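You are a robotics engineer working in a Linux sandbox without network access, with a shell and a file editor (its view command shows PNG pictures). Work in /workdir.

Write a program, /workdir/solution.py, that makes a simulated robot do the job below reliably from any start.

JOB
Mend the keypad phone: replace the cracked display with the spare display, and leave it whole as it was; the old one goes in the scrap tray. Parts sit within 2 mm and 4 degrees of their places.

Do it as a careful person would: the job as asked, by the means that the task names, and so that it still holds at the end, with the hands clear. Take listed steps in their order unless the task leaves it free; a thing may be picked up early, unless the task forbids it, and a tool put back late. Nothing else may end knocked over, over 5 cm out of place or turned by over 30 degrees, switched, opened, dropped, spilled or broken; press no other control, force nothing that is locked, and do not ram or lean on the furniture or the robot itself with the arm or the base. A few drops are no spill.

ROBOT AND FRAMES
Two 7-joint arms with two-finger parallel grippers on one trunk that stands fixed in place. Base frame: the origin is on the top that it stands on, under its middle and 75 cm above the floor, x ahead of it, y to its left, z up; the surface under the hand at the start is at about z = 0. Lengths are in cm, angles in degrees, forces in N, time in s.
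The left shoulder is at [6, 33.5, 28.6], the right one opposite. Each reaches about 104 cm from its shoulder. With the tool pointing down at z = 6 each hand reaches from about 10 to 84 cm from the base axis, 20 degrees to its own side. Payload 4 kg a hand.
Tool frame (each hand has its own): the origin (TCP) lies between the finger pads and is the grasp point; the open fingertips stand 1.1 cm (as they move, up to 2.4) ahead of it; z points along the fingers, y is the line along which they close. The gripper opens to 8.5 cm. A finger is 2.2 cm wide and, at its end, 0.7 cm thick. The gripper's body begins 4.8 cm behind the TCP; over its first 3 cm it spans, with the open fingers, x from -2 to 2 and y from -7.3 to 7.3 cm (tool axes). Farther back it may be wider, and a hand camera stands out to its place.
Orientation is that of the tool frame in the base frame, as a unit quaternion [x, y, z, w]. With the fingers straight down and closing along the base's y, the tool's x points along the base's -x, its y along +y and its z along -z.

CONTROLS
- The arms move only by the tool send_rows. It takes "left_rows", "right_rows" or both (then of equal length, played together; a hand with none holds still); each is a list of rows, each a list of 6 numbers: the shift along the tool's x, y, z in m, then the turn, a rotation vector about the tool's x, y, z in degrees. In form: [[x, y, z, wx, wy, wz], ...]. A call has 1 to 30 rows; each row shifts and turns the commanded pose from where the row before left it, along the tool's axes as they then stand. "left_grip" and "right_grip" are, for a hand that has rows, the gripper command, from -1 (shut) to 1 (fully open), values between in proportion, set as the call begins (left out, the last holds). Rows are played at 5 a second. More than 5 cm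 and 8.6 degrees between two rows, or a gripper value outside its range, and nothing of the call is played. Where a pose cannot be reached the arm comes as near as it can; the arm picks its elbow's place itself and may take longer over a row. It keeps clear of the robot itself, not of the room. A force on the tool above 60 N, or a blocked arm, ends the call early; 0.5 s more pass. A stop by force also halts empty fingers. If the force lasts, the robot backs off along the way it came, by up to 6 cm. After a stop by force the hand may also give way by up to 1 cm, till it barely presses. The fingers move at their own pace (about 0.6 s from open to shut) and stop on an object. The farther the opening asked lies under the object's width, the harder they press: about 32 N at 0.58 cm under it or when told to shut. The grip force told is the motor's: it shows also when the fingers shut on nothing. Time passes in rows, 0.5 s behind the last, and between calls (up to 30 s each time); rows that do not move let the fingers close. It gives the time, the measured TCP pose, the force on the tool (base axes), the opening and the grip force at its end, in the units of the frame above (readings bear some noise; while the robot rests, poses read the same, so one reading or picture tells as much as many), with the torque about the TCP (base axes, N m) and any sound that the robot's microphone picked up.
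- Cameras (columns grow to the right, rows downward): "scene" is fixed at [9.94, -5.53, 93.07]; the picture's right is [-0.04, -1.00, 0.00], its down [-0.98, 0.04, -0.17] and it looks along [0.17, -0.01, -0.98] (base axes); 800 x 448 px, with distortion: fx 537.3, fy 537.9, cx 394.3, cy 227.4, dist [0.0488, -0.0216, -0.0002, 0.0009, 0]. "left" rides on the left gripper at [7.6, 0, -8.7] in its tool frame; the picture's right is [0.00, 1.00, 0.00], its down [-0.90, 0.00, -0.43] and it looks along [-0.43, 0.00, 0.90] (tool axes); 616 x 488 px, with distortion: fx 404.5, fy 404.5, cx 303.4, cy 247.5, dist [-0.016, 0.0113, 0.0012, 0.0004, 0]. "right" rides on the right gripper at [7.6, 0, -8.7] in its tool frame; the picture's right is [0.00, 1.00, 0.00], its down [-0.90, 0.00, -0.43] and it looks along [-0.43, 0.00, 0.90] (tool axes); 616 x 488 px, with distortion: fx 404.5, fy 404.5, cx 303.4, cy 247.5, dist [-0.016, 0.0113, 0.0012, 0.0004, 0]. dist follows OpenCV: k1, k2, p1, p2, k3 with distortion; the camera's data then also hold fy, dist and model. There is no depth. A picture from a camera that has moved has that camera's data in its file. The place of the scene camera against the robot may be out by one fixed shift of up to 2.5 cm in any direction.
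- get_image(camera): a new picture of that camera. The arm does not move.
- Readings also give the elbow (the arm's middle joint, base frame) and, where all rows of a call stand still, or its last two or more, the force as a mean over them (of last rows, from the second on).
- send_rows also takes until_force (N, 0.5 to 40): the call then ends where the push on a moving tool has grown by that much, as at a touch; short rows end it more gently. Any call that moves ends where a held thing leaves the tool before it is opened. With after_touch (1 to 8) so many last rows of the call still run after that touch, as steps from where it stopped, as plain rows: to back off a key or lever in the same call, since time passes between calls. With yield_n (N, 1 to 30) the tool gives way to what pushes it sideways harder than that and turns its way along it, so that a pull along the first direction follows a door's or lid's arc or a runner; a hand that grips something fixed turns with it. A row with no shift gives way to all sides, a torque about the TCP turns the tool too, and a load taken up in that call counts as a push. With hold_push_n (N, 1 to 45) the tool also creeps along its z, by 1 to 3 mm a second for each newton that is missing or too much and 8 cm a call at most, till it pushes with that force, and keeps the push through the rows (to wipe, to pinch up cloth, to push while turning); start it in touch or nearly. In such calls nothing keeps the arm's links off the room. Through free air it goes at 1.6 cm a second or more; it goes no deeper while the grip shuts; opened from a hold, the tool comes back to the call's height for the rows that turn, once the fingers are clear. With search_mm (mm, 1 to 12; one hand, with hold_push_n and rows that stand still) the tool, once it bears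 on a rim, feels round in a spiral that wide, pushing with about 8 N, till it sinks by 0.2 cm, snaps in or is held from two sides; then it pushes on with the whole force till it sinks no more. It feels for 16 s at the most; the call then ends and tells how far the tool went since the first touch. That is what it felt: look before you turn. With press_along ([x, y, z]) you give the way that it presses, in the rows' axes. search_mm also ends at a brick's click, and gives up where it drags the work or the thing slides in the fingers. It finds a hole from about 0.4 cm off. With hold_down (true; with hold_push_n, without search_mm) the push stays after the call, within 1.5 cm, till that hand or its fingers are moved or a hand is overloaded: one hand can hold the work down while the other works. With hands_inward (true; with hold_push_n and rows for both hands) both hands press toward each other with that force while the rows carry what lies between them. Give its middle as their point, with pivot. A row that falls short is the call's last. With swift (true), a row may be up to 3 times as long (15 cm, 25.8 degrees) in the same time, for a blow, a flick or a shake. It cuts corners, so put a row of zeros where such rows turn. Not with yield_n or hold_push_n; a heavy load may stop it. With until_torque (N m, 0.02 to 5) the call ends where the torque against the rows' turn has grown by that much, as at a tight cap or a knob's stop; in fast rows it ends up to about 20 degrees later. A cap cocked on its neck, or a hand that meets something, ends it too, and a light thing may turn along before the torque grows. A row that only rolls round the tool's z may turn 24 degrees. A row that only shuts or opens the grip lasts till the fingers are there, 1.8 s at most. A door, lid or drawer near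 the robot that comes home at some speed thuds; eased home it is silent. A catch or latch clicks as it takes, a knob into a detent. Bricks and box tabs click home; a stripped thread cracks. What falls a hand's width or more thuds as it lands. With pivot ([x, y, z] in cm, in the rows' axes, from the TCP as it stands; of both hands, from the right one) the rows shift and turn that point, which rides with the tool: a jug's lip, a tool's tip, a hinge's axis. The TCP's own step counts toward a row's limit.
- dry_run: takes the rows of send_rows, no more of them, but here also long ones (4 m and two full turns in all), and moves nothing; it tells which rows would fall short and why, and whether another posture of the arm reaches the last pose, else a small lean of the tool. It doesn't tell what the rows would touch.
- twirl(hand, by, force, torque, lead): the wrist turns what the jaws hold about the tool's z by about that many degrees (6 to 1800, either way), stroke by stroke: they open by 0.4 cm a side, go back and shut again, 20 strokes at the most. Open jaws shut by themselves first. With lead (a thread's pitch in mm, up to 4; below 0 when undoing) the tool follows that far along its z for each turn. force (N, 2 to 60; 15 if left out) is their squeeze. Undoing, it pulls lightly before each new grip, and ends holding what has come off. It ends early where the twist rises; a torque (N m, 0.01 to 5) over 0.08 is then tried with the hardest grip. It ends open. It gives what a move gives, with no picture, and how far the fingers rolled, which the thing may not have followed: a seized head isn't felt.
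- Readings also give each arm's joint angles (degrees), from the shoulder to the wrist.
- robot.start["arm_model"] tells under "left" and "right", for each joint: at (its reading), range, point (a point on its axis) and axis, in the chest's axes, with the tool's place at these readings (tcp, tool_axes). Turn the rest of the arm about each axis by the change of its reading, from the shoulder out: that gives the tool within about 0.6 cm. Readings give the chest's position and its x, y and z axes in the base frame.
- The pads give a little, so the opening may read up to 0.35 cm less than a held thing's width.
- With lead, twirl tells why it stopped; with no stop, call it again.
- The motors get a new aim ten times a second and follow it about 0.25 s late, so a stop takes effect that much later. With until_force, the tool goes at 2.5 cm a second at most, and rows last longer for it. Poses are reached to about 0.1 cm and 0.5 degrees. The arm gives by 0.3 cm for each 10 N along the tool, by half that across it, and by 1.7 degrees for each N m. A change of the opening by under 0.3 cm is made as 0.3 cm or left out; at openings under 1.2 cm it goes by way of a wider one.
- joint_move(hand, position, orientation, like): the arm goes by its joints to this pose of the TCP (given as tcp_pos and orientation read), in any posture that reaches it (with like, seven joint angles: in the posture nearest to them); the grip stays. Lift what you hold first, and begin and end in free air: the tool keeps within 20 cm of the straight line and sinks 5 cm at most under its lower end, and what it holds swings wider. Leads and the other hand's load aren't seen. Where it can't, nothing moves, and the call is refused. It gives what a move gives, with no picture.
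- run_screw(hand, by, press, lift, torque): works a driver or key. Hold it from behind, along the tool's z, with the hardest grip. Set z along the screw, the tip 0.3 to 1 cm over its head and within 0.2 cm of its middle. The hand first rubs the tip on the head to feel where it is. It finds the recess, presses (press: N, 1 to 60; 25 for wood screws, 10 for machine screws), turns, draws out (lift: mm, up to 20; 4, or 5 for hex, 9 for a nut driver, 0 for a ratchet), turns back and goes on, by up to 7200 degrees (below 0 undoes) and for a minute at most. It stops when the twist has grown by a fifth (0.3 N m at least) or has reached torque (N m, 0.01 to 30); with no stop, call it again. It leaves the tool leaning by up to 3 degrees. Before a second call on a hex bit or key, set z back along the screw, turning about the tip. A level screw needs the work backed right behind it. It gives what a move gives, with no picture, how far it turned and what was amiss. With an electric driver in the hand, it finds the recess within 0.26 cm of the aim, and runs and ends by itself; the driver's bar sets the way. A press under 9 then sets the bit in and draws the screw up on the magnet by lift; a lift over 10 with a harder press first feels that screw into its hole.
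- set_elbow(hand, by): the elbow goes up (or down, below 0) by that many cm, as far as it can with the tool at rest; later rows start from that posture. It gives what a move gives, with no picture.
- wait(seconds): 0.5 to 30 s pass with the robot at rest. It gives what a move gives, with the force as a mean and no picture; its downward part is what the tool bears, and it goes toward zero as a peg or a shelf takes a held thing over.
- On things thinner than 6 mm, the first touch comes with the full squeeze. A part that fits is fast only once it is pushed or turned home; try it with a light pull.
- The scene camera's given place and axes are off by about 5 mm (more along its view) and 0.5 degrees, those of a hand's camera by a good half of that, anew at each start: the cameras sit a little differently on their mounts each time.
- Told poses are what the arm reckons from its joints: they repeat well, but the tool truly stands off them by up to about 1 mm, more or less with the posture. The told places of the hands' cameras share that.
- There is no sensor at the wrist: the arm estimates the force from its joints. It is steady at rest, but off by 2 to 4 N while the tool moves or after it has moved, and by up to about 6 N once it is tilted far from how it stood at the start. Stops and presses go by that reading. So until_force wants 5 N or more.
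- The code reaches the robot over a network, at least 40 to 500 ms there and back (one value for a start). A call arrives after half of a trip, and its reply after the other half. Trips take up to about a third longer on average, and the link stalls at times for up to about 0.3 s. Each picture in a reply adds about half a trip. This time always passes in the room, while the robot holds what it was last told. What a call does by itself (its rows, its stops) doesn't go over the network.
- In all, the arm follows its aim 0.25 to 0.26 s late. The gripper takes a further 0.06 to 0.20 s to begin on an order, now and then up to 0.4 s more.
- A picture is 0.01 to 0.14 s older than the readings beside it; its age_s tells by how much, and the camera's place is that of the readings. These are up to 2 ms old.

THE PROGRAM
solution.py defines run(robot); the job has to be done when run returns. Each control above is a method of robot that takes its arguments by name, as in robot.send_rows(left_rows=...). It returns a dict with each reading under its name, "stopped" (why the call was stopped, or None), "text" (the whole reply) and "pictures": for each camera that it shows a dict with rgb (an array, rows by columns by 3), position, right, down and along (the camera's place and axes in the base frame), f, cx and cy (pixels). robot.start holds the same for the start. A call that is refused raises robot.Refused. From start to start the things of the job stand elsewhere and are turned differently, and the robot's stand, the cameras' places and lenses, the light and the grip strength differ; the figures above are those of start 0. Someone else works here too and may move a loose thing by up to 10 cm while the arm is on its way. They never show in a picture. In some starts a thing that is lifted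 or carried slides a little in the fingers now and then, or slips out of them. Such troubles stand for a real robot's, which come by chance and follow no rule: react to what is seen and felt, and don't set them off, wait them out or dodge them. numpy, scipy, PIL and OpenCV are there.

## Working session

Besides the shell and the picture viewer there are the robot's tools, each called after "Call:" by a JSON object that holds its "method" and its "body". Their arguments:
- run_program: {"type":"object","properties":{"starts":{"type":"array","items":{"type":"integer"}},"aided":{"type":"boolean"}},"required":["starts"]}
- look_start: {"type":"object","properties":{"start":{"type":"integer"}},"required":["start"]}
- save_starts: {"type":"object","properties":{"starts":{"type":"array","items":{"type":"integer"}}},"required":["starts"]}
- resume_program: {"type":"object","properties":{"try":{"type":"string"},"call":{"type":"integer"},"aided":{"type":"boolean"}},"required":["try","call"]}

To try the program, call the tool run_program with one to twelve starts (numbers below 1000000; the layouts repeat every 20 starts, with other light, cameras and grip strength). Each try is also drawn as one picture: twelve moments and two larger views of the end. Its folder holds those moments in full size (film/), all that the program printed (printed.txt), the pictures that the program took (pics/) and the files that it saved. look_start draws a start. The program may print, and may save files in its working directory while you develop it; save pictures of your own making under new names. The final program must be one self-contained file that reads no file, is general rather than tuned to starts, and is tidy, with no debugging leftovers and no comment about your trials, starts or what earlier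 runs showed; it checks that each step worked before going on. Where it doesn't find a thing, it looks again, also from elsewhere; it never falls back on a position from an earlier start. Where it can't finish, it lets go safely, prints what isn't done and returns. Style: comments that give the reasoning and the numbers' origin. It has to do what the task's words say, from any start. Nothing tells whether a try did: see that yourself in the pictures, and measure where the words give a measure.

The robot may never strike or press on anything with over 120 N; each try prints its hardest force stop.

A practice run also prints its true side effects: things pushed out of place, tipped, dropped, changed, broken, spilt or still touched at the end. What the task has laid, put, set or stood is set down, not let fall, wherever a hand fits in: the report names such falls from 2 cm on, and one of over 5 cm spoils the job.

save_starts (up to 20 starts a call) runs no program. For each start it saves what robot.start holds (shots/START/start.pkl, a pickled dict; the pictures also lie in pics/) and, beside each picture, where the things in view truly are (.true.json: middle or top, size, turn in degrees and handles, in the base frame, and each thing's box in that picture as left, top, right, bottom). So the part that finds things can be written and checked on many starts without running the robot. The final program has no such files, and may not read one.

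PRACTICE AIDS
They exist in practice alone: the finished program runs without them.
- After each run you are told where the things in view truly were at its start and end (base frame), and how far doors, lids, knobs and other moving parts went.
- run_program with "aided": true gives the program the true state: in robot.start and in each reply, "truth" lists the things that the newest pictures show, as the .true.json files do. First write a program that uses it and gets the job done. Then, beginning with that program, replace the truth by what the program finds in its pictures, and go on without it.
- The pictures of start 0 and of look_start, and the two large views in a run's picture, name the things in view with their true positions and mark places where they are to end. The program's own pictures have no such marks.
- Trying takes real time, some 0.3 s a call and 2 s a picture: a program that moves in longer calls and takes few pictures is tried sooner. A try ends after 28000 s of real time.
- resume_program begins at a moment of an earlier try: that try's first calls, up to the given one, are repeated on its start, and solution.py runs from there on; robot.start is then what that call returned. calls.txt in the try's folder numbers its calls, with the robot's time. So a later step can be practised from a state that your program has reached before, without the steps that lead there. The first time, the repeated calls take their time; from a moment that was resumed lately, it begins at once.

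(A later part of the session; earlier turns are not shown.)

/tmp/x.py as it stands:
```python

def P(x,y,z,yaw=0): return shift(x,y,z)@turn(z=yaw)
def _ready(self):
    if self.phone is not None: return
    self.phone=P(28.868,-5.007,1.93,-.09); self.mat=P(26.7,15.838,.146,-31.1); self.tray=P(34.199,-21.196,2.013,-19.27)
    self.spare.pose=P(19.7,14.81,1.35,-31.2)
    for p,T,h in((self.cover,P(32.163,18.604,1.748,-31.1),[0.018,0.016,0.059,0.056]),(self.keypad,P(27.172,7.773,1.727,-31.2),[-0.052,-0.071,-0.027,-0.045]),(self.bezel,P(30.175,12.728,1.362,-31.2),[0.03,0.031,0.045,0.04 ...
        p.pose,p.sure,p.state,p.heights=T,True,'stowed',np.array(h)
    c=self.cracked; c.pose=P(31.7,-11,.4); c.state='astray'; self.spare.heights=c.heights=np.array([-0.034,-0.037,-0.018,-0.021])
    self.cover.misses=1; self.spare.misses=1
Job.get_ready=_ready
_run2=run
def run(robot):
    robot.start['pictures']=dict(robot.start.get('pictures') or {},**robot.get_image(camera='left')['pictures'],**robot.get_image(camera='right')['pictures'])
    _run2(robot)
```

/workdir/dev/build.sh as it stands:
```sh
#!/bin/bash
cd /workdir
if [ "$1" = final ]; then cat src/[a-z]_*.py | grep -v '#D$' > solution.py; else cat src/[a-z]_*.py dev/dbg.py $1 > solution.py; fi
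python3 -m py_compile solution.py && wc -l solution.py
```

```bash
cd /workdir; cat src/a_head.py src/b_models.py src/c_things.py
```

```text
"""Mend the keypad phone: swap its cracked display for the spare one.

The phone is a stack: display, bezel (snaps on; its tongue lies under the
keypad), keypad, cover (snaps on).  The parts come off from the top and wait on
the parts mat, the cracked display goes into the scrap tray, and the stack is
built up again on the spare.

The seats leave only about 0.6 mm of play, far less than the cameras' errors.  So
every part has a drawn model that is fitted to the hand camera's picture, and a
part is steered onto its seat by where it and the phone lie in the same picture.

Lengths are in cm, angles in degrees, forces in N; a pose is a 4 x 4 matrix.
"""
from contextlib import suppress

import cv2
import numpy as np
from scipy.spatial.transform import Rotation


# ------------------------------------------------------------------ poses

def shift(x=0.0, y=0.0, z=0.0):
    pose = np.eye(4)
    pose[:3, 3] = x, y, z
    return pose


def turn(x=0.0, y=0.0, z=0.0):
    """A turn about the origin, given as a rotation vector."""
    pose = np.eye(4)
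    pose[:3, :3] = Rotation.from_rotvec([x, y, z], degrees=True).as_matrix()
    return pose


def inverse(pose):
    return np.linalg.inv(pose)


def carry(pose, points):
    return np.asarray(points, float) @ pose[:3, :3].T + pose[:3, 3]


def angles(pose):
    return Rotation.from_matrix(pose[:3, :3]).as_rotvec(degrees=True)


def yaw_of(pose):
    return np.degrees(np.arctan2(-pose[0, 1], pose[1, 1]))


def tilt_of(pose):
    return np.degrees(np.arccos(np.clip(abs(pose[2, 2]), 0, 1)))


def levelled(pose):
    return shift(*pose[:3, 3]) @ turn(z=yaw_of(pose))


def outline(pose, half_x, half_y):
    """A rectangle round a pose, as seen from above."""
    corners = [(half_x, half_y, 0), (half_x, -half_y, 0), (-half_x, -half_y, 0), (-half_x, half_y, 0)]
    return carry(pose, corners)[:, :2].astype(np.float32)


def overlap(outline_a, outline_b):
    return cv2.intersectConvexConvex(outline_a, outline_b)[0] > 0


def ramp(value, low, high):
    return np.clip((value - low) / (high - low), 0, 1)


# ------------------------------------------------------------------ what things look like

HUES = {"red": 2, "orange": 26, "yellow": 46, "green": 143}
COLOURS = list(HUES) + ["light", "dark", "any"]


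def colour_shares(rgb):
    """How well each pixel fits each of COLOURS, from 0 to 1; the bare table is rgb (1, 1, 1)."""
    hsv = cv2.cvtColor(np.maximum(rgb, 1e-3).astype(np.float32), cv2.COLOR_RGB2HSV)
    hue, saturation, value = np.moveaxis(hsv, -1, 0)
    vivid = ramp(saturation, 0.25, 0.45) * ramp(value, 0.12, 0.25)
    shares = [vivid * np.exp(-(((hue - own + 180) % 360 - 180) / (40 if name == "green" else 14)) ** 2)
              for name, own in HUES.items()]
    bright = ramp(value, 0.35, 0.6)
    return np.stack(shares + [(1 - vivid) * bright, (1 - vivid) * (1 - bright), np.ones_like(hue)])


class Model:
    """A thing's looks in its own frame (x along it, z = 0 on its top): edges, spots and patches of colour."""

    def __init__(self, length, width, height, slack=1.5):
        self.length, self.width, self.height = length, width, height
        self.slack = slack                  # px by which a true edge may miss the drawn one
        self.edges = np.zeros((0, 12))      # place, along, outward, wall's depth, inner and outer colour
        self.spots = np.zeros((0, 6))       # place, half length and width of its window, colour channel
        self.patches = np.zeros((0, 4))     # place, colour
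        self.plain = np.zeros((0, 3))       # places that are plain grey, for a thing that is faint on the table
        self.solids = [(-length / 2, length / 2, -width / 2, width / 2)]    # what hides the things under it

    def edge(self, start, end, outward, inner, outer="any", wall=0.0):
        """A straight edge.  Where the wall under it faces the camera, the wall's foot is the outline."""
        start, end = np.array(start, float), np.array(end, float)
        length = np.linalg.norm(end - start)
        count = int(np.clip(length / 0.2, 2, 24))
        rows = [[*(start + (end - start) * (i + 0.5) / count), *((end - start) / length), *outward,
                 wall, COLOURS.index(inner), COLOURS.index(outer)] for i in range(count)]
        self.edges = np.vstack([self.edges, rows])

    def box(self, near, far, half, z, inner, outer="any", wall=0.0, corner=0.2, hole=False, sides="nfrl"):
        """The near, far, right and left edge of a rectangle or a hole, without its corners."""
        out = -1 if hole else 1
        for side, x, way in (("n", near, -out), ("f", far, out)):
            if side in sides:
                self.edge((x, corner - half, z), (x, half - corner, z), (way, 0, 0), inner, outer, wall)
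        for side, y, way in (("r", -half, -out), ("l", half, out)):
            if side in sides:
                self.edge((near + corner, y, z), (far - corner, y, z), (0, way, 0), inner, outer, wall)

    def spot(self, place, half_length, half_width, channel):
        self.spots = np.vstack([self.spots, [*place, half_length, half_width, channel]])

    def patch(self, xs, ys, colour, z=0.0):
        self.patches = np.vstack([self.patches, [[x, y, z, COLOURS.index(colour)] for x in xs for y in ys]])

    def add(self, other, pose):
        """Take in another model, shifted or stretched into this one's frame."""
        for kind in ("edges", "spots", "patches"):
            rows = getattr(other, kind).copy()
            rows[:, :3] = carry(pose, rows[:, :3])
            setattr(self, kind, np.vstack([getattr(self, kind), rows]))
        return self

    def outline(self, pose, margin=0.0):
        return outline(pose, self.length / 2 + margin, self.width / 2 + margin)

    def corners(self):
        return block((-self.length / 2, self.length / 2), (-self.width / 2, self.width / 2), (-self.height, 0))


def block(xs, ys, zs):
    return np.array([[x, y, z] for x in xs for y in ys for z in zs], float)


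# The figures below were measured on hand camera pictures of each part from several sides.  A
# part's x points from the keypad end of the phone (near) to its display end (far).

def draw_cover():
    cover = Model(11.6, 5.0, 0.8, slack=2)
    cover.box(-5.80, 5.80, 2.484, -0.07, "red", wall=0.8, corner=0.8)
    cover.box(-4.948, -0.327, 1.939, 0.0, "red", hole=True)             # window for the keys
    cover.box(0.791, 4.808, 1.959, 0.0, "red", wall=0.17, hole=True)    # window with the glass
    cover.patch((-5.35, 0.0, 0.5, 5.1), (-1.5, -0.9, 0.9, 1.5), "red")
    cover.patch((-4, -2, 2, 4), (-2.2, 2.2), "red")
    cover.solids = [(-5.8, -4.9, -2.5, 2.5), (-0.3, 0.8, -2.5, 2.5), (4.8, 5.8, -2.5, 2.5),
                    (-5.8, 5.8, -2.5, -2.0), (-5.8, 5.8, 2.0, 2.5)]
    return cover


def draw_keypad():
    keypad = Model(5.3, 4.2, 0.72)
    signs = [[(-1.848, -1.275), (-1.847, 0.009), (-1.744, 1.292)],      # centroid of each key's white sign
             [(-0.917, -1.278), (-0.922, 0.008), (-0.869, 1.286)],
             [(0.001, -1.269), (0.012, 0.005), (-0.005, 1.274)],
             [(0.928, -1.291), (0.922, 0.001), (0.901, 1.290)],
             [(1.884, -1.270), (1.860, 0.025), (1.882, 1.285)]]
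    for row in range(-2, 3):
        for column in range(-1, 2):
            x, y = 0.9 * row, 1.3 * column
            colour = ("red", "dark", "green")[column + 1] if row == 2 else "dark"
            keypad.spot((*signs[row + 2][column + 1], 0.0), 0.33, 0.42, 2)
            keypad.patch([x], [y - 0.42, y + 0.42], colour)
            if abs(row) == 2:
                end = 2.267 * row / 2
                keypad.edge((end, y - 0.42, -0.06), (end, y + 0.42, -0.06), (row / 2, 0, 0), colour, "light", 0.21)
            if column:
                side = 1.875 * column
                keypad.edge((x - 0.22, side, -0.06), (x + 0.22, side, -0.06), (0, column, 0), colour, "light", 0.21)
    for colour, y in (("red", -1.3), ("green", 1.3)):                   # these tell which way round it lies
        keypad.patch((1.6, 2.1), (y - 0.42, y + 0.42), colour)
    keypad.patch((-2.47, 2.55), (-1.6, -0.8, 0, 0.8, 1.6), "light", z=-0.38)        # its white base
    keypad.patch((-1.35, -0.45, 0.45, 1.35), (-2.02, 2.02), "light", z=-0.38)
    return keypad


def draw_squeezed_keypad(squeeze, endwise):
    """A grip of 23 N makes the rubber 3.5 % narrower, one of 39 N 4.9 %; each % looks like 1 mm more distance."""
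    stretch = np.ones(4)
    stretch[0 if endwise else 1] = 0.984 - 0.00085 * squeeze
    return Model(KEYPAD.length, KEYPAD.width, KEYPAD.height).add(KEYPAD, np.diag(stretch))


def draw_bezel():
    bezel = Model(5.05, 4.3, 0.44)
    bezel.box(-2.524, 2.524, 2.173, 0.0, "light", sides="frl")          # its bright walls mirror what is near
    bezel.box(-1.742, 1.984, 1.589, 0.0, "light", hole=True)
    bezel.edge((-3.03, -0.95, -0.4), (-3.03, 0.95, -0.4), (-1, 0, 0), "light")      # the tongue
    bezel.patch((-2.8, -2.3, -1.95, 2.25), (-0.8, 0, 0.8), "light")
    bezel.patch((-1.5, 0, 1.5), (-1.88, 1.88), "light")
    along = np.linspace(-1.7, 1.7, 9)                                   # the middle of each of its four bars
    bezel.plain = np.vstack([block((-2.13, 2.25), along, [0]), block(along, (-1.88, 1.88), [0])])
    bezel.solids = [(-3.05, 2.55, -2.2, 2.2)]
    return bezel


def draw_display():
    """Its outline is left out: in the phone the seat's white rim runs right beside it."""
    display = Model(4.4, 3.6, 0.39)
    display.box(-1.784, 2.080, 1.638, 0.0, "dark", "light")             # the screen
    display.box(-2.137, -1.889, 0.9, 0.0, "orange", "light", corner=0.1, sides="nf")    # the tab
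    display.patch((-1.2, 0, 1.5), (-1.1, 0.3, 1.1), "dark")
    display.patch([-2.01], (-0.6, -0.3, 0, 0.3, 0.6), "orange")
    display.patch([-2.0], (-1.5, -1.2, 1.2, 1.5), "light")
    return display


def draw_display_back():
    back = Model(4.4, 3.6, 0.39)
    back.box(-2.2, 2.2, 1.8, 0.0, "light")
    back.patch((-1.5, 0, 1.5), (-1.2, 0, 1.2), "light")
    return back


def draw_board(pads):
    """The phone's green board; its frame is the phone's.  Without pads: only what shows beside a keypad."""
    board = Model(11.9, 5.0, 0.95)
    board.box(-5.591, 5.591, 2.25, -0.107, "green", "dark", corner=0.4, sides="n")
    board.box(-5.346, 5.346, 2.2, 0.066, "light", "green", wall=0.066, corner=0.3, sides="n")
    if pads:
        board.box(-5.263, -0.4, 2.129, 0.066, "light", "green", wall=0.066, corner=0.3, hole=True, sides="nrl")
        for x in -2.822 + 0.9 * np.arange(-2, 3):
            for y in (-1.3, 0, 1.3):
                board.spot((x, y, 0.0), 0.42, 0.42, 0)
                board.patch([x], [y], "yellow")
            board.patch([x], (-0.65, 0.65), "green")
    return board


def draw_mat():
    mat = Model(20.0, 18.0, 0.3, slack=3)
    mat.box(-10, 10, 9, 0.0, "orange", wall=0.2, corner=1.0)
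    for x in RIBS:                                                      # these tell which way round it lies
        mat.box(x - 0.4, x + 0.4, 8, RIB_HEIGHT, "orange", "orange", corner=0.5, sides="nf")
    mat.patch((-9, -2, 9), (-8, -4, 0, 4, 8), "orange")
    return mat


def draw_tray():
    tray = Model(11.0, 10.0, 2.2, slack=5)
    tray.box(-5.5, 5.5, 5.0, 0.0, "yellow", wall=2.1, corner=1.0)
    tray.patch((-3.5, 0, 3.5), (-3, 0, 3), "yellow", z=-1.8)
    return tray


def draw_fingers():
    """The outline of the fully open pads in the tool frame: 2.2 wide, tips 1.1 ahead of the TCP."""
    fingers = Model(2.2, 8.5, 3.73)
    for side in (-1, 1):
        y = 4.25 * side
        fingers.edge((0.6, y, 1.1), (-0.6, y, 1.1), (0, 0, 1), "dark")
        fingers.edge((-1.1, y, 0.5), (-1.1, y, -2.5), (-1, 0, 0), "dark")
        fingers.edge((0.951, y + 0.05 * side, 0.951), (0.951, y + 0.66 * side, 0.951), (1, 0, 1), "dark")
        fingers.edge((-1.1, y + 0.03 * side, -2.632), (-1.1, y + 0.3 * side, -2.632), (-1, 0, -1), "dark")
    return fingers


RIBS, RIB_HEIGHT = (0.5, 3.2, 5.9), 0.75
COVER, KEYPAD, BEZEL, DISPLAY = draw_cover(), draw_keypad(), draw_bezel(), draw_display()
DISPLAY_BACK, MAT, TRAY, FINGERS = draw_display_back(), draw_mat(), draw_tray(), draw_fingers()
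PLATE = Model(16.4, 8.4, 1.0)       # of the fixture that holds the phone; only its size is needed
```

```bash
cd /workdir; cat src/d_view.py; ls runs | tail -30
```

```text
# ------------------------------------------------------------------ finding things in a picture

class View:
    """One picture with its camera's pose, and which of its pixels are not hidden."""

    def __init__(self, picture, camera=None):
        if camera is None:
            camera = shift(*picture["position"])
            axes = np.column_stack([picture["right"], picture["down"], picture["along"]])
            camera[:3, :3] = Rotation.from_matrix(axes).as_matrix()
        self.picture, self.camera = picture, camera
        rgb = cv2.GaussianBlur(picture["rgb"].astype(np.float32), (0, 0), 0.6)
        # The grey table gives the camera's brightness and colour cast.
        value = rgb.max(axis=2)
        grey = (rgb.min(axis=2) > 0.72 * value) & (value > 0.5 * np.percentile(value, 95))
        self.rgb = rgb / np.median(rgb[grey], axis=0)
        self.free = np.ones(value.shape, np.float32)

    def project(self, points):
        local = carry(inverse(self.camera), points)
        depth = np.maximum(local[..., 2], 0.5)
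        x, y = np.clip(local[..., 0] / depth, -2, 2), np.clip(local[..., 1] / depth, -2, 2)
        k1, k2, p1, p2, k3 = self.picture["dist"]
        r2 = np.minimum(x * x + y * y, 1.2)
        scale = 1 + r2 * (k1 + r2 * (k2 + r2 * k3))
        x, y = (x * scale + 2 * p1 * x * y + p2 * (r2 + 2 * x * x),
                y * scale + 2 * p2 * x * y + p1 * (r2 + 2 * y * y))
        return np.stack([self.picture["f"] * x + self.picture["cx"],
                         self.picture["fy"] * y + self.picture["cy"]], axis=-1)

    def hide(self, points):
        """Leave out the pixels behind a convex body, from now on."""
        cv2.fillConvexPoly(self.free, cv2.convexHull(self.project(points).round().astype(np.int32)), 0)

    def sample(self, pixels):
        """The colours at a 2-d array of pixels, and which of them can be seen."""
        pixels = pixels.astype(np.float32)
        return (cv2.remap(self.rgb, pixels, None, cv2.INTER_CUBIC, borderMode=cv2.BORDER_REPLICATE),
                cv2.remap(self.free, pixels, None, cv2.INTER_NEAREST) > 0.5)

    def plan(self, frame, half_x, half_y, cell):
        """The plane z = 0 of a frame as seen from straight above; rows follow x, columns y."""
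        xs, ys = (cell * np.arange(-round(half / cell), round(half / cell) + 1) for half in (half_x, half_y))
        grid = np.stack([*np.meshgrid(xs, ys, indexing="ij"), np.zeros((len(xs), len(ys)))], axis=-1)
        return self.sample(self.project(carry(frame, grid)))

    def slopes(self, frame, half, cell):
        """A smoothed square plan, with its colour's relative slopes along x and y and how plain grey each cell is."""
        rgb, seen = self.plan(frame, half, half, cell / 2)
        rgb, seen = cv2.GaussianBlur(rgb, (0, 0), 0.9)[::2, ::2], seen[::2, ::2]
        slopes = np.gradient(rgb, axis=(0, 1)) / (rgb.mean(axis=2, keepdims=True) + 0.2)
        # Shading stays under 0.1 a cell, and shade over 0.45; keys, rims and cracks have slopes of 0.3 and more.
        plain = ramp(np.linalg.norm(slopes, axis=(0, 3)), 0.22, 0.08) * ramp(rgb.min(axis=2), 0.28, 0.42)
        return rgb, seen, slopes, plain


def match_edges(view, model, pose, reach):
    """For each edge point in sight: its place, the way across it in the picture, where along
    that way the picture has such an edge (within reach, px), and how clear that edge is."""
    edges = model.edges
    eye = carry(inverse(pose), view.camera[:3, 3])
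    places = edges[:, :3].copy()
    places[:, 2] -= edges[:, 9] * (np.sum((eye - places) * edges[:, 6:9], axis=1) > 0)
    pixels = view.project(carry(pose, places))
    along = view.project(carry(pose, places + 0.05 * edges[:, 3:6])) - pixels
    along /= np.linalg.norm(along, axis=1, keepdims=True) + 1e-9
    across = along[:, ::-1] * [1, -1]
    outward = view.project(carry(pose, places + 0.05 * edges[:, 6:9])) - pixels
    across *= np.sign(np.sum(across * outward, axis=1, keepdims=True))

    steps = np.arange(-reach - 2.5, reach + 2.6, 0.5)
    line = pixels[:, None] + steps[:, None] * across[:, None]
    rgb, seen = view.sample(line)
    rgb = (rgb + sum(view.sample(line + 1.5 * way * along[:, None])[0] for way in (-1, 1))) / 3
    shares, rows = colour_shares(rgb), np.arange(len(edges))
    inner, outer = shares[edges[:, 10].astype(int), rows], shares[edges[:, 11].astype(int), rows]
    outer = np.where(edges[:, 11:] == COLOURS.index("any"), 1 - 0.6 * inner, outer)
    # An edge is a peak of the colour's slope, with the right colours 2 px to either side.
    slope = np.linalg.norm(rgb[:, 5:-3] - rgb[:, 3:-5], axis=2)
    contrast = slope / (rgb[:, 4:-4].mean(axis=2) + 0.2)
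    clear = contrast / (contrast + 0.08) * (0.15 + 0.85 * inner[:, :-8]) * (0.15 + 0.85 * outer[:, 8:])
    before, here, after = slope[:, :-2], slope[:, 1:-1], slope[:, 2:]
    peak = (here > before) & (here >= after) & seen[:, 1:-9] & seen[:, 9:-1]
    clear = clear[:, 1:-1] * peak
    best = np.argmax(clear * np.exp(-0.5 * (steps[5:-5] / max(reach, 1)) ** 2), axis=1)
    before, here, after = before[rows, best], here[rows, best], after[rows, best]
    offset = steps[5:-5][best] + 0.25 * np.clip((after - before) / (2 * here - before - after + 1e-9), -1, 1)
    middle = len(steps) // 2
    shown = seen[:, middle - 4] & seen[:, middle + 4]
    return (places[shown], across[shown], (np.sum(pixels * across, axis=1) + offset)[shown],
            clear[rows, best][shown])


def match_spots(view, model, pose):
    """Matches like those of edges: each bright spot's centroid gives one across and one along the picture."""
    spots = model.spots
    steps = np.linspace(-1, 1, 21)
    grid = np.stack([*np.meshgrid(steps, steps), np.zeros((21, 21))], axis=-1).reshape(-1, 3)
    window = spots[:, None, :3] + grid * np.c_[spots[:, 3:5], np.zeros(len(spots))][:, None]
    rgb, seen = view.sample(view.project(carry(pose, window)))
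    value = rgb[np.arange(len(spots)), :, spots[:, 5].astype(int)]
    low, high = np.percentile(value, [15, 98], axis=1, keepdims=True)
    weight = ramp((value - low) / (high - low + 1e-6), 0.25, 0.75)
    centroids = np.sum(weight[..., None] * window, axis=1) / (weight.sum(axis=1, keepdims=True) + 1e-9)
    clear = ramp((high / (low + 0.05))[:, 0], 1.2, 1.7)
    shown = seen.all(axis=1)
    return (np.repeat(spots[shown, :3], 2, axis=0), np.tile(np.eye(2), (shown.sum(), 1)),
            view.project(carry(pose, centroids[shown])).ravel(), np.repeat(clear[shown], 2))


class Fit:
    """A model's pose in a picture, with the shares of it that are in sight and that match."""

    NUDGES = [move(*(0.01 * axis)) for move in (shift, turn) for axis in np.eye(3)]
    SPOT_WORTH = 3.0    # a spot averages over about as many pixels as three edge points

    def __init__(self, view, model, guess, spread, reaches=(9, 6, 4, 3, 2)):
        """spread: how far the pose may be from the guess, along and about its own axes."""
        self.pose, self.sight, self.match = guess, 0.0, 0.0
        for reach in reaches:
            places, ways, found, clear = match_edges(view, model, self.pose, reach)
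            worth = np.ones(len(found))
            if len(model.spots):
                spots = match_spots(view, model, self.pose)
                places, ways, found, clear = map(np.concatenate, zip((places, ways, found, clear), spots))
                worth = np.append(worth, np.full(len(spots[2]), self.SPOT_WORTH))
            if len(found) < 12:
                return

            def misses(pose):
                return np.sum(view.project(carry(pose, places)) * ways, axis=1) - found

            # Least squares that trust a match the less the farther it misses.
            for slack in (reach / 1.5, reach / 3, reach / 4):
                miss = misses(self.pose)
                slopes = np.column_stack([(misses(self.pose @ nudge) - miss) / 0.01 for nudge in self.NUDGES])
                weight = worth * clear / (1 + (miss / slack) ** 2) ** 2
                strayed = inverse(guess) @ self.pose
                strayed, hold = np.append(strayed[:3, 3], angles(strayed)), 1 / np.square(spread)
                step = -np.linalg.solve(slopes.T @ (slopes * weight[:, None]) + np.diag(hold),
                                        slopes.T @ (weight * miss) + hold * strayed)
                self.pose = self.pose @ shift(*step[:3]) @ turn(*step[3:])
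        self.sight = worth.sum() / (len(model.edges) + 2 * self.SPOT_WORTH * len(model.spots))
        # Lengthwise edges also match a pose that is off lengthwise, so the worse direction counts.
        hit = worth * ramp(clear, 0.03, 0.15) * ramp(abs(misses(self.pose)), model.slack, model.slack / 2)
        ends = view.project(carry(self.pose, [[0, 0, 0], [1, 0, 0]]))
        lengthwise = abs(ways @ (ends[1] - ends[0])) > 0.7 * np.linalg.norm(ends[1] - ends[0])
        self.match = min(hit[group].sum() / (worth[group].sum() + 1) for group in (lengthwise, ~lengthwise))
        if len(model.patches):
            rgb, seen = view.sample(view.project(carry(self.pose, model.patches[:, :3]))[None])
            shares = colour_shares(rgb)[model.patches[:, 3].astype(int), 0, np.arange(len(model.patches))]
            self.match *= ramp((shares[seen[0]].sum() + 0.5) / (seen.sum() + 1), 0.1, 0.5)


def scan(view, model, guess, radius, swing, count, faint=False):
    """The likeliest poses in the plane of a guess, within a radius and a swing in yaw of it.

    For a faint thing, busy places are marked down: their many strong edges would outdo its own."""
    size = np.hypot(model.length, model.width) / 2
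    cell = max(0.1, radius / 150, size / 60)
    margin, span = int(1.3 * size / cell) + 3, int(radius / cell)
    rgb, seen, (slope_x, slope_y), plain = view.slopes(guess, (margin + span) * cell, cell)
    shares, plain, layers = colour_shares(rgb), np.where(seen, plain, 0.7), {}

    def layer(inner, outer=None, way=None):
        """How well each cell shows a colour, or an edge that faces one of 16 ways.  Hidden cells count a little."""
        if (inner, outer, way) not in layers:
            score = shares[inner]
            if way is not None:
                x, y = np.cos(way * np.pi / 8), np.sin(way * np.pi / 8)
                contrast = np.maximum(np.linalg.norm(x * slope_x + y * slope_y, axis=2)
                                      - 0.7 * np.linalg.norm(y * slope_x - x * slope_y, axis=2), 0)
                beyond = 1 - 0.6 * score if COLOURS[outer] == "any" else shares[outer]
                aside = np.round([1.3 * x, 1.3 * y]).astype(int)
                score = (contrast / (contrast + 0.05) * (0.15 + 0.85 * np.roll(score, aside, (0, 1)))
                         * (0.15 + 0.85 * np.roll(beyond, -aside, (0, 1))))
                score = cv2.blur(cv2.dilate(score.astype(np.float32), np.ones((3, 3))), (3, 3))
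            layers[inner, outer, way] = np.where(seen, score, 0.25).astype(np.float32)
        return layers[inner, outer, way]

    edges, patches = model.edges[::1 + len(model.edges) // 70], model.patches
    eye = carry(inverse(guess), view.camera[:3, 3])
    stride = np.degrees(2 * cell / size)
    best, best_yaw = np.zeros((2, 2 * span + 1, 2 * span + 1), np.float32)
    for yaw in stride * np.arange(-int(swing / stride), int(swing / stride) + 1):
        places = carry(turn(z=yaw), np.vstack([edges[:, :3], patches[:, :3]]))
        places += (eye - places) * (places[:, 2:] / (places[:, 2:] - eye[2]))    # as seen on the plane
        cells = np.clip(np.round(places[:, :2] / cell).astype(int) + margin, 0, 2 * margin)
        ways = np.round((np.arctan2(edges[:, 7], edges[:, 6]) + np.radians(yaw)) * 8 / np.pi).astype(int) % 16
        keys = [*zip(*edges[:, 10:].astype(int).T, ways), *zip(patches[:, 3].astype(int))]
        total = np.zeros_like(best)
        for (row, column), key in zip(cells, keys):
            total += layer(*key)[row:row + len(best), column:column + len(best)]
        if faint:
            cells = np.round(carry(turn(z=yaw), model.plain)[:, :2] / cell).astype(int) + margin
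            total *= sum(plain[row:row + len(best), column:column + len(best)] for row, column in cells) ** 2
        best_yaw[total > best] = yaw
        best = np.maximum(best, total)
    poses = []
    while len(poses) < count and best.max() > 0:
        row, column = np.unravel_index(best.argmax(), best.shape)
        poses.append(guess @ shift((row - span) * cell, (column - span) * cell) @ turn(z=best_yaw[row, column]))
        cv2.circle(best, (int(column), int(row)), int(0.3 * size / cell), 0, -1)
    return poses


GOOD_MATCH = 0.62   # a right pose matches 0.75 to 1, a wrong one about 0.5 or less,
SURE_MATCH = 0.74   # but the best of a whole table's wrong ones nearly 0.7
LEVEL = (1, 1, 0.3, 0.5, 0.5, 10)       # spreads for a thing that lies flat at about the guessed height
LOOSE = (1, 1, 1, 15, 15, 10)           # and for one that may lie anyhow


def anything(view, pose):
    return True


def find(view, model, guess, radius, swing, spread=LOOSE, sight=0.45, rises=(0,), accept=anything, least=GOOD_MATCH):
    """The model's pose near a guess (or that much higher), or None."""
    def fitted(seeds, spread=spread, **options):
        fits = [Fit(view, model, seed, spread, **options) for seed in seeds]
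        return [fit for fit in fits if fit.sight > sight and accept(view, fit.pose)]

    def rank(fit):
        return fit.match + 0.2 * fit.sight

    count = 1 if radius < 1 else 3
    seeds = [scan(view, model, shift(z=rise) @ guess, radius, swing, count) for rise in rises]
    fits = fitted(sum(seeds, []))
    if len(model.plain) and swing == 180:   # the bezel is faint on the table, and so nearly square that any side fits
        faint = scan(view, model, shift(z=model.height) @ guess, radius, swing, count, faint=True)
        turned = [scan(view, model, seed @ turn(z=yaw), 0.9, 10, 1)[0] for seed in faint for yaw in (0, 90, 180, 270)]
        fits += fitted(turned, LEVEL, reaches=(3, 2, 2))
    if radius < 3:      # where the guess is good, a short reach keeps the fit off the neighbours' edges
        fits += fitted([guess, seeds[0][0]], reaches=(3, 2, 2))
    fits.sort(key=rank, reverse=True)
    if spread is LOOSE and not (fits and fits[0].match > 0.75):
        # A thing that leans, or lies higher or lower than guessed, looks stretched in the guess's plane.
        planes = []
        for centre in [fit.pose for fit in fits[:1] if fit.match > 0.25] + [poses[0] for poses in seeds]:
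            sightline = view.camera[:3, 3] - centre[:3, 3]
            planes += [centre @ turn(*lean) for lean in ((0, 15), (0, -15), (15, 0), (-15, 0))]
            planes += [shift(*(sightline * step)) @ centre for step in (-0.06, 0.06)]
        fits += fitted(scan(view, model, plane, 0.9, 10, 1)[0] for plane in planes)
    fits.sort(key=rank, reverse=True)
    note("    find", [f"{f.match:.2f}/{f.sight:.2f}" for f in fits[:3]], view=view, model=model, fits=fits)  #D
    return fits[0].pose if fits and fits[0].match > least else None


def crack_share(view, pose):
    """The share of a display's screen that thin bright lines cover."""
    rgb, seen = view.plan(pose @ shift(0.15), 1.6, 1.3, 0.04)
    lines = cv2.morphologyEx(rgb.max(axis=2), cv2.MORPH_TOPHAT, np.ones((9, 9)))
    return np.sum((lines > 0.12) & seen) / (seen.sum() + 1)


def is_bezel(view, pose):
    """A bare display or a keypad has much the outline of a bezel, but not its four plain grey bars."""
    _, seen, _, plain = view.slopes(pose, 3.0, 0.1)
    cells = tuple(np.round((BEZEL.plain[:, :2] + 3.0) / 0.1).astype(int).T)
    return (plain * seen)[cells].sum() > 0.7 * seen[cells].sum()


def area_in_tray(view, tray):
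    """How many square cm of the tray's floor are seen not to be yellow; a display has 16, either side up."""
    rgb, seen = view.plan(tray @ shift(z=-1.4), 5.0, 4.5, 0.1)
    hue, saturation, _ = np.moveaxis(cv2.cvtColor(np.maximum(rgb, 1e-3), cv2.COLOR_RGB2HSV), -1, 0)
    return 0.01 * np.sum(seen & ((saturation < 0.4) | (abs(hue - HUES["yellow"]) > 30)))


def is_bare(view, pose, half_x, half_y):
    """Whether a rectangle is in sight and of one even colour; soft shadows don't count."""
    rgb, seen = view.plan(pose, half_x, half_y, 0.1)
    rgb = np.log(cv2.GaussianBlur(rgb, (0, 0), 1.5).clip(0) + 0.1)
    return seen.all() and np.linalg.norm(np.gradient(rgb, axis=(0, 1)), axis=0).max() < 0.04


def is_display_back(view, pose):
    """A display's back is plain, and about as bright as the table, which no screen is."""
    return is_bare(view, pose, 1.8, 1.4) and view.plan(pose, 1.8, 1.4, 0.1)[0].mean() > 0.8


052_start220
052_start221
052_start222
052_start228
052_start231
052_start233
052_start239
053_start217
054_start217
055_start0
055_start1
055_start2
055_start3
055_start4
055_start5
055_start6
055_start7
055_start8
055_start9
056_start10
056_start11
056_start12
056_start13
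056_start14
056_start15
056_start16
056_start17
056_start18
056_start19
057_start13
```

```bash
cd /workdir; cat dev/dbg.py | head -80; grep -n "DROP\|STEP\|^[a-z].*: the" runs/056_start18/log.txt | head -60; sed -n 210,232p runs/056_start18/calls.txt | cut -c1-160
```

```text
# ---- development wrapper
import pickle, traceback
np.set_printoptions(precision=3,suppress=True,linewidth=220)
def show(T): return np.r_[T[:3,3],angles(T)].round(3)
REC=[]; STATE={'truth':None,'n':0,'t':0,'known':{}}
NAMES={'cover':'phone cover','bezel':'display bezel'}
import builtins
LOG=[]
def say(*a): LOG.append(' '.join(map(str,a)))
def print(*a,**k): say('>>',*a,f'[#{len(REC)-1} c{STATE["n"]}]'); builtins.print(*a,**k)
def note(*a,view=None,hand=None,model=None,fits=None,truth=None):
    if hand is not None:
        REC.append(dict(pic=view.picture,camera=view.camera.copy(),tool=hand.tool.copy(),w=hand.width,free=view.free>0,truth=STATE['truth'],finds=[],call=STATE['n'])); return
    if fits is not None:
        if REC: REC[-1]['finds'].append((next((k for k in('COVER','KEYPAD','BEZEL','DISPLAY','MAT','TRAY') if globals()[k].length==model.length),'PHONE'),[(f.pose,f.match,f.sight) for f in fits[:3]]))
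        a=(f'    #{len(REC)-1} c{STATE["n"]}',REC[-1]['finds'][-1][0],*a[1:])
    if truth and STATE['truth']:
        a+=tuple(f"TRUE {x['centre']} {x['yaw']+90:.0f} t{x['tilt']}" for x in STATE['truth'] if x['name']==NAMES.get(truth,truth))
    if a and a[0]=='STEP': a+=(f"[call {STATE['n']} t {STATE['t']}]",)
    say(*a)
class Spy:
    def __init__(s,r): s.r=r; s.start=r.start; s.Refused=r.Refused
    def __getattr__(s,k):
        f=getattr(s.r,k)
        def call(**kw):
            o=f(**kw); STATE['n']+=1; STATE['t']=o.get('t',STATE['t'])
            for l in o.get('text','').splitlines():
                if l.startswith('heard'): say('    <',l,'>')
            t=o.get('truth')
            if t is not None and k=='get_image':
                STATE['truth']=t=t['things'] if isinstance(t,dict) else t
                for x in t:
                    if x['name'] in('parts mat','scrap tray','leaflet') and x['centre'][1]<35:
                        p=STATE['known'].get(x['name'])
                        if p and np.hypot(p[0]-x['centre'][0],p[1]-x['centre'][1])>.3: print('  !! MOVED',x['name'],p,x['centre'],x['yaw'])
                        STATE['known'][x['name']]=x['centre']
            return o
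        return call
_run=run
def run(robot):
    try: _run(Spy(robot))
    except Exception: traceback.print_exc(file=__import__('sys').stdout)
    for r in REC: r['free']=np.packbits(r['free'])
    pickle.dump(REC,open('rec.pkl','wb'))
    open('log.txt','w').write('\n'.join(LOG)+'\n')
    print('END calls',STATE['n'],'pictures',len(REC),'t',STATE['t'])
1:STEP find the phone, the mat and the tray [call 0 t 0]
30:STEP take off the cover [call 27 t 52.0]
57:STEP take off the keypad [call 45 t 72.9]
75:STEP take off the keypad [call 57 t 89.0]
101:STEP take off the bezel [call 78 t 112.5]
119:STEP take off the bezel [call 89 t 127.7]
138:STEP take off the bezel [call 103 t 153.1]
172:STEP put the cracked display in the scrap tray [call 129 t 190.8]
195:STEP put the cracked display in the scrap tray [call 144 t 211.8]
230:STEP fit the spare display [call 171 t 250.2]
266:STEP fit the bezel [call 190 t 273.7]
274:STEP fit the bezel [call 194 t 280.2]
285:STEP fit the bezel [call 201 t 287.9]
300:STEP fit the spare display [call 213 t 301.0]
321:STEP fit the spare display [call 229 t 327.8]
374:STEP fit the spare display [call 274 t 415.7]
396:STEP put the cracked display in the scrap tray [call 294 t 473.5]
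402:STEP fit the spare display [call 298 t 483.2]
424:STEP fit the spare display [call 318 t 537.7]
446:STEP fit the spare display [call 338 t 595.0]
468:STEP put the cracked display in the scrap tray [call 358 t 652.7]
474:STEP fit the spare display [call 362 t 661.8]
496:STEP fit the spare display [call 382 t 719.0]
518:STEP fit the spare display [call 402 t 776.4]
540:STEP put the cracked display in the scrap tray [call 422 t 831.8]
546:STEP fit the spare display [call 426 t 842.9]
568:STEP fit the spare display [call 446 t 895.3]
590:STEP fit the spare display [call 466 t 951.0]
210 298.8 s send_rows
211 299.0 s get_image
212 299.5 s dry_run
213 301.0 s send_rows
214 302.1 s send_rows
215 303.5 s send_rows
216 303.6 s get_image
217 310.0 s send_rows
218 310.1 s get_image
219 314.7 s send_rows
220 314.9 s get_image
221 317.2 s send_rows
222 319.5 s send_rows
223 321.2 s send_rows
224 322.7 s send_rows
225 323.6 s send_rows
226 323.8 s get_image
227 324.5 s dry_run
228 326.8 s send_rows
229 327.8 s send_rows
230 328.9 s send_rows
231 330.3 s send_rows
232 330.4 s get_image
```

```bash
cd /workdir; sed -n 264,375p runs/056_start18/log.txt | grep -v "      mv" | cut -c1-210; cat /tmp/s2.py; cat dev/xdrop.py
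```

```text
  on phone [-0.002 -0.006 -0.015  0.151  0.316 -0.13 ] phone [28.775 -5.012  1.914  0.089 -0.082  0.066]
  CHECK spare display 0.011 [-0.01   0.003 -0.021 -0.008]
STEP fit the bezel [call 190 t 273.7]
    #51 c192 BEZEL ['0.98/1.00', '0.98/1.00', '0.98/1.00']
  located bezel [31.127 15.607  1.385 -0.009 -0.369  8.951] TRUE [30.9, 15.6, 1.2] 9 t0
  at grip 0 0 0.0 [-0.05  -0.025 -0.222  0.22   0.132  0.232] False [-0.4  0.3  4.9]
>> fit the bezel: a finger landed on something beside the bezel [#51 c194]
STEP fit the bezel [call 194 t 280.2]
    #52 c197 BEZEL ['0.98/1.00', '0.98/1.00', '0.98/1.00']
  located bezel [31.096 15.64   1.377  0.212 -0.108  8.834] TRUE [30.9, 15.6, 1.2] 9 t0
  at grip 1 0 0.0 [-0.01  -0.04  -0.573  0.141 -0.334  0.002] True [-0.9  0.   0.6]
>> fit the bezel: a finger landed on something beside the bezel [#52 c201]
STEP fit the bezel [call 201 t 287.9]
    #53 c204 BEZEL ['0.98/1.00', '0.98/1.00', '0.98/1.00']
  located bezel [31.127 15.655  1.384  0.083 -0.21   8.832] TRUE [30.9, 15.6, 1.2] 9 t0
  at grip 2 0 0.0 [-0.011  0.051 -0.066  0.132 -0.22  -0.   ] False [ 0.7 -0.9  1.2]
  gripped 0.52 42.7 [ 0.1 -1.5  1.5]
    #54 c211 BEZEL ['0.96/0.50', '0.96/0.50', '0.96/0.50']
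  hold [-0.036 -0.029  0.036  0.132  0.128  0.19 ] 0.52  TRUE [30.8, 15.6, 3.7] 9 t1
>> fit the bezel: the bezel slipped out of the fingers [#54 c213]
STEP fit the spare display [call 213 t 301.0]
    #55 c216 BEZEL ['0.97/1.00', '0.97/1.00', '0.70/1.00']
    #56 c218 BEZEL ['0.98/1.00', '0.98/1.00', '0.57/1.00']
    #57 c220 BEZEL ['0.98/1.00', '0.97/1.00', '0.97/1.00']
    flat? [31.305 10.923  0.478  0.022 -0.049  9.857] 0.45 0.94486211461777
    flat? [31.161 10.857  0.772  0.01   0.01   9.814] 0.41 0.94486211461777
  located bezel [30.642 10.671  2.001 -7.798 -9.761  7.964] TRUE [30.4, 10.6, 1.8] 7 t13
  at grip 0 0 0.12 [ 0.02   0.025  0.127 -0.217  0.22   0.154] False [-0.4 -1.8  1.1]
  gripped 4.28 26.6 [-0.4  0.4  0. ]
    #58 c226 BEZEL ['0.92/0.77', '0.73/0.77', '0.52/0.77']
  hold [ 0.025 -0.     0.256 -1.289 -1.011  0.207] 4.28  TRUE [30.5, 10.5, 4.4] 7 t14
XX dropped bezel [29.269 -7.019  4.126 -2.419 -2.981  2.372]
>> fit the spare display: the bezel slipped out of the fingers [#58 c229]
STEP fit the spare display [call 229 t 327.8]
    #59 c232 BEZEL ['0.98/1.00', '0.98/1.00', '0.98/1.00']
    #60 c234 BEZEL ['0.97/1.00', '0.97/1.00', '0.97/1.00']
    #61 c236 BEZEL ['0.97/1.00', '0.97/1.00', '0.97/1.00']
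    flat? [31.167 -4.571  0.47  -0.007 -0.03   4.556] 0.29 0.9410550478593669
    flat? [30.964 -4.288  0.763 -0.007  0.048  3.548] 0.32 0.9410550478593669
  located bezel [29.365 -4.579  3.462 -5.843 -7.441  3.576] TRUE [29.1, -4.6, 3.3] 3 t9
  at grip 0 0 0.12 [-0.043  0.017  0.176 -0.001 -0.142 -0.204] False [-0.2  0.4  1.3]
  gripped 4.28 26.8 [-0.2  0.4  1.3]
    #62 c241 BEZEL ['0.98/0.77', '0.96/0.77', '0.96/0.77']
  hold [-0.034 -0.008  0.176  0.53   0.322  0.127] 4.28  TRUE [29.1, -4.6, 4.3] 4 t9
    #63 c244 BEZEL ['0.82/0.77', '0.82/0.77', '0.35/0.83']
  hold [-0.043 -0.002  0.184  0.137  0.373  0.165] 4.28  TRUE [28.4, -14.0, 3.8] 0 t0
  lowered True [ 0.016 -0.033 -0.143  0.094  0.145  0.244] [ 0.7 -0.2  0. ]
    #64 c251 BEZEL ['0.86/1.00', '0.86/1.00', '0.68/1.00']
  located bezel [ 28.795 -14.083   0.376   0.14   -0.688   0.087] TRUE [28.5, -14.1, 0.2] 0 t0
    #65 c253 DISPLAY []
    #66 c256 DISPLAY []
    #67 c258 DISPLAY []
    #68 c260 DISPLAY []
    #69 c262 DISPLAY ['0.35/1.00', '0.35/1.00', '0.35/1.00']
    #70 c264 DISPLAY []
    #71 c266 DISPLAY []
    #72 c268 DISPLAY []
    #73 c270 DISPLAY ['0.41/0.81', '0.41/0.79', '0.44/0.62']
    #74 c272 DISPLAY []
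    #75 c274 DISPLAY []
>> fit the spare display: the spare display is nowhere to be seen [#75 c274]
STEP fit the spare display [call 274 t 415.7]
exec(open('/workdir/dev/use.py').read())
ims=[];lab=[]
for a in sys.argv[1:]:
    r,ks=a.split(':'); R=rec(r)
    for k in ks.split(','): ims.append(R[int(k)]['pic']['rgb']); lab.append(r[4:]+' #'+k)
sheet(ims,3,0.8,'/tmp/a.png',lab)
# ---- experiment: let the load fall at random points of level carries
_send=Hand.send
XD={'n':0,'rng':None}
def _xsend(h,rows,**o):
    if XD['rng'] is None: XD['rng']=np.random.default_rng(int(abs(h.robot.start['pictures']['scene']['position'][0])*1e4))
    rng=XD['rng']; R=np.array(rows)
    if h.load and not o and np.linalg.norm(R[:,:2].sum(0))>0.04 and XD['n']<6 and rng.random()<0.45:
        XD['n']+=1
        # finer rows, so that the drop can be anywhere on the way
        fine=[list(r/2) for r in R for _ in range(2)]
        k=int(rng.integers(0,len(fine)))
        if k: _send(h,fine[:k])
        part=h.load
        try: _send(h,fine[k:k+2],**{h.side+'_grip':2*min(h.width+0.9,8.5)/OPEN-1})
        finally:
            h.aim=h.tool; say('XX dropped',part.name,show(part.pose))
        return
    _send(h,rows,**o)
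Hand.send=_xsend
def print(*a,**k):
    say('>>',*a,f'[#{len(REC)-1} c{STATE["n"]}]')
    if str(a[0]).startswith(('The phone','Not done')): builtins.print(*a,'drops',XD['n'],**k)
```

```bash
cd /workdir; cp dev/xres.py /tmp/x.py; cat >> /tmp/x.py <<'E'

XS={'phone':(28.8,-5),'mat':(26.3,15.9,9),'tray':(21.8,-25.4,18),'cover':('stowed',(28.6,21.8,1.8,10)),'keypad':('stowed',(31.5,10.2,1.75,9)),
'bezel':('astray',(30.5,12,2,8)),'spare display':('seated',None),'cracked display':('scrapped',None),'step':6}
E
dev/build.sh /tmp/x.py
```

```text
1394 solution.py
```

Call:
{"method": "resume_program", "body": {"try": "056_start18", "call": 216, "aided": true}}

```text
start 18: the program ran to its end; ended at 462 s after 117 calls; force stops 0; side effects: none; picture: runs/058_start18/film.png
truly, at the start (base frame, cm): spare display middle [21.6, 10.6, 1.3], turned -81.0 degrees; keypad middle [26.2, -5.0, 2.3], turned -90.0 degrees; display bezel middle [31.3, -5.0, 2.2], turned -90.0 degrees; phone cover middle [28.8, -5.0, 2.2], turned -90.0 degrees; cracked display middle [31.5, -5.0, 2.2], turned -90.0 degrees; scrap top [21.8, -25.4, 0.4], turned -72.0 degrees; leaflet middle [57.6, 0.2, 13.3], turned -85.0 degrees; scrap tray middle [21.8, -25.4, 1.1], turned -72.0 degrees; keypad phone middle [28.8, -5.0, 1.5], turned -90.0 degrees; parts mat middle [26.3, 15.9, 0.6], turned -81.0 degrees
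truly, at the end (base frame, cm): spare display middle [31.5, -5.0, 2.2], turned -90.0 degrees; keypad middle [26.3, -5.0, 2.3], turned -90.0 degrees; display bezel middle [31.3, -5.0, 2.2], turned -90.0 degrees; phone cover middle [28.8, -5.0, 2.2], turned -90.0 degrees; cracked display middle [21.8, -25.4, 0.6], turned -128.0 degrees; scrap top [21.7, -25.4, 0.4], turned -72.0 degrees; parts mat middle [26.3, 16.1, 0.6], turned -80.0 degrees; keypad phone middle [28.8, -5.0, 1.5], turned -90.0 degrees; leaflet middle [57.6, 0.2, 13.3], turned -85.0 degrees
fit the spare display: the bezel slipped out of the fingers
fit the spare display: the fingers closed badly on the bezel
The phone is whole again with the spare display, and the cracked one is in the scrap tray.
```

```bash
cd /workdir; grep -v "      mv" runs/058_start18/log.txt | cut -c1-210 | head -70
```

```text
  calibrate [ 0.588  0.015  0.275 -0.032 -0.004 -0.241] 0.84
  calibrate [ 0.592  0.015  0.273 -0.038  0.021 -0.262] 0.91
STEP find the phone, the mat and the tray [call 4 t 308.0]
STEP take off the cover [call 4 t 308.0]
STEP take off the keypad [call 4 t 308.0]
STEP take off the bezel [call 4 t 308.0]
STEP put the cracked display in the scrap tray [call 4 t 308.0]
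STEP fit the spare display [call 4 t 308.0]
    #2 c6 BEZEL ['0.98/1.00', '0.98/1.00', '0.64/1.00']
    #3 c8 BEZEL ['0.98/1.00', '0.98/1.00', '0.57/1.00']
    #4 c10 BEZEL ['0.97/1.00', '0.97/1.00', '0.96/1.00']
    flat? [31.287 10.922  0.451  0.024 -0.049  9.675] 0.41 0.938418238287608
    flat? [31.138 10.854  0.747  0.012 -0.002  9.634] 0.45 0.938418238287608
  located bezel [30.575 10.651  2.069 -7.722 -9.717  7.919] TRUE [30.4, 10.6, 1.8] 7 t13
  at grip 0 0 -0.1 [-0.021  0.021 -0.124  0.011 -0.382  0.135] False [-1.2  1.   0. ]
  gripped 4.28 30.7 [-0.8 -0.1  0.9]
    #5 c16 BEZEL ['0.77/0.79', '0.74/0.78', '0.73/0.78']
  hold [ 0.005 -0.011 -0.108  1.169 -0.281  0.109] 4.28  TRUE [30.5, 10.6, 4.3] 7 t12
>> fit the spare display: the bezel slipped out of the fingers [#5 c18]
STEP fit the spare display [call 18 t 329.7]
    #6 c21 BEZEL ['0.88/1.00', '0.88/1.00', '0.88/1.00']
    #7 c23 BEZEL ['0.79/1.00', '0.79/1.00', '0.51/1.00']
    #8 c25 BEZEL ['0.91/1.00', '0.91/1.00', '0.91/1.00']
  located bezel [ 28.77  -12.528   0.4     0.231  -0.376   0.131] TRUE [28.6, -12.6, 0.2] 0 t0
  at grip 1 0 0.12 [-0.045 -0.013 -0.02  -0.     0.115  0.132] False [-0.7  0.2  3. ]
  gripped 0.56 3.9 [ 0.1 -1.5  1.7]
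>> fit the spare display: the fingers closed badly on the bezel [#8 c31]
STEP fit the spare display [call 31 t 354.8]
    #9 c34 BEZEL ['0.87/1.00', '0.87/1.00', '0.86/1.00']
  located bezel [ 28.79  -12.583   0.411   0.129  -0.824   0.16 ] TRUE [28.6, -12.6, 0.2] 0 t0
  at grip 1 0 0.8 [-0.015  0.023 -0.009  0.     0.     0.161] True [-1.   0.7  1.7]
  gripped 0.52 42.6 [-0.9  0.3  0.9]
    #10 c41 BEZEL ['0.81/0.49', '0.65/0.64', '0.43/0.63']
  hold [-0.052  0.017  0.072 -0.175  0.292  0.233] 0.52  TRUE [28.5, -12.5, 3.7] 0 t0
    #11 c44 BEZEL ['0.76/0.49', '0.69/0.51', '0.56/0.51']
  hold [-0.065 -0.017  0.115  0.447 -0.011  0.069] 0.52  TRUE [28.6, -14.0, 3.6] 0 t1
  lowered True [ 0.033 -0.042 -0.091  0.011 -0.241 -0.068] [0.  0.4 0.5]
    #12 c51 BEZEL ['0.83/1.00', '0.83/1.00', '0.83/1.00']
  located bezel [ 28.801 -14.027   0.427  -0.08   -0.403   0.138] TRUE [28.6, -14.0, 0.2] 0 t0
    #13 c53 DISPLAY ['0.97/1.00', '0.97/1.00', '0.97/1.00']
  located spare display [31.41  -5.034  2.383  0.399  0.144  0.042] TRUE [31.5, -5.0, 2.2] 0 t0
    #13 c53 PHONE ['0.97/1.00', '0.97/1.00', '0.97/1.00']
  on phone [-0.003 -0.006 -0.006  0.344  0.162  0.002] phone [28.733 -5.029  1.968  0.055 -0.018  0.04 ]
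  CHECK spare display 0.006 [-0.011  0.011 -0.023 -0.002]
STEP fit the bezel [call 53 t 381.3]
    #14 c55 BEZEL ['0.83/1.00', '0.83/1.00', '0.83/1.00']
  located bezel [ 28.801 -14.027   0.418   0.383  -0.534   0.029] TRUE [28.6, -14.0, 0.2] 0 t0
  at grip 0 0 0.0 [ 0.011  0.067 -0.01  -0.115  0.115  0.031] False [ 1.1 -0.4  0.8]
  gripped 4.28 26.8 [0.8 0.4 0.4]
    #15 c61 BEZEL ['0.88/0.77', '0.88/0.77', '0.88/0.77']
  hold [ 0.001 -0.002  0.081 -0.336 -0.223  0.21 ] 4.28  TRUE [28.6, -14.0, 3.6] 0 t0
    #16 c63 BEZEL ['0.98/0.77', '0.98/0.77', '0.98/0.77']
  hold [-0.004 -0.005  0.089  0.267  0.013  0.016] 4.28  TRUE [31.2, -5.1, 3.5] 0 t0
    #16 c63 PHONE ['0.92/1.00', '0.92/1.00', '0.92/1.00']
  on phone [ 0.013 -0.057  1.36   0.444  0.41  -0.158] phone [28.749 -5.003  1.992  0.052 -0.054  0.058]
    #17 c65 BEZEL ['0.98/0.77', '0.97/0.77', '0.97/0.77']
  hold [ 0.005 -0.003  0.077  0.209 -0.148  0.051] 4.28  TRUE [31.2, -5.0, 2.9] 0 t0
    #17 c65 PHONE ['0.92/1.00', '0.91/1.00', '0.91/1.00']
  on phone [ 0.021  0.041  0.659  0.142 -0.128 -0.081] phone [28.748 -5.023  1.982  0.067 -0.02   0.018]
    #18 c68 BEZEL ['0.98/0.77', '0.98/0.77', '0.98/0.77']
  hold [ 0.004 -0.005  0.08   0.316 -0.135  0.115] 4.28  TRUE [31.2, -5.1, 2.3] 0 t0
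    #18 c68 PHONE ['0.93/1.00', '0.93/1.00', '0.93/1.00']
  on phone [-0.008 -0.037  0.124  0.212 -0.117 -0.037] phone [28.726 -5.028  1.99   0.104 -0.019  0.037]
  TOUCH bezel 0.039 [0.111 0.127 0.121 0.137] True
    < heard: snap >
  pushed [ 0.022  0.003 -0.016  0.212 -0.117 -0.037]
    #19 c73 BEZEL ['0.98/1.00', '0.98/1.00', '0.98/1.00']
  located bezel [31.457 -5.023  2.432  0.339 -0.196  0.02 ] TRUE [31.2, -5.0, 2.2] 0 t0
    #19 c73 PHONE ['0.97/1.00', '0.97/1.00', '0.97/1.00']
  on phone [-0.009 -0.005  0.022  0.264 -0.2   -0.016] phone [28.77  -5.019  1.968  0.075  0.004  0.036]
```

```bash
cd /workdir; cp dev/xres.py /tmp/x.py; cat >> /tmp/x.py <<'E'

XS={'phone':(28.8,-5),'mat':(26.3,15.9,9),'tray':(21.8,-25.4,18),'cover':('stowed',(28.6,21.8,1.8,10)),'keypad':('stowed',(31.5,10.2,1.75,9)),
'bezel':('astray',(29.3,-7,4,2)),'spare display':('seated',None),'cracked display':('scrapped',None),'step':6}
E
dev/build.sh /tmp/x.py
```

```text
1394 solution.py
```

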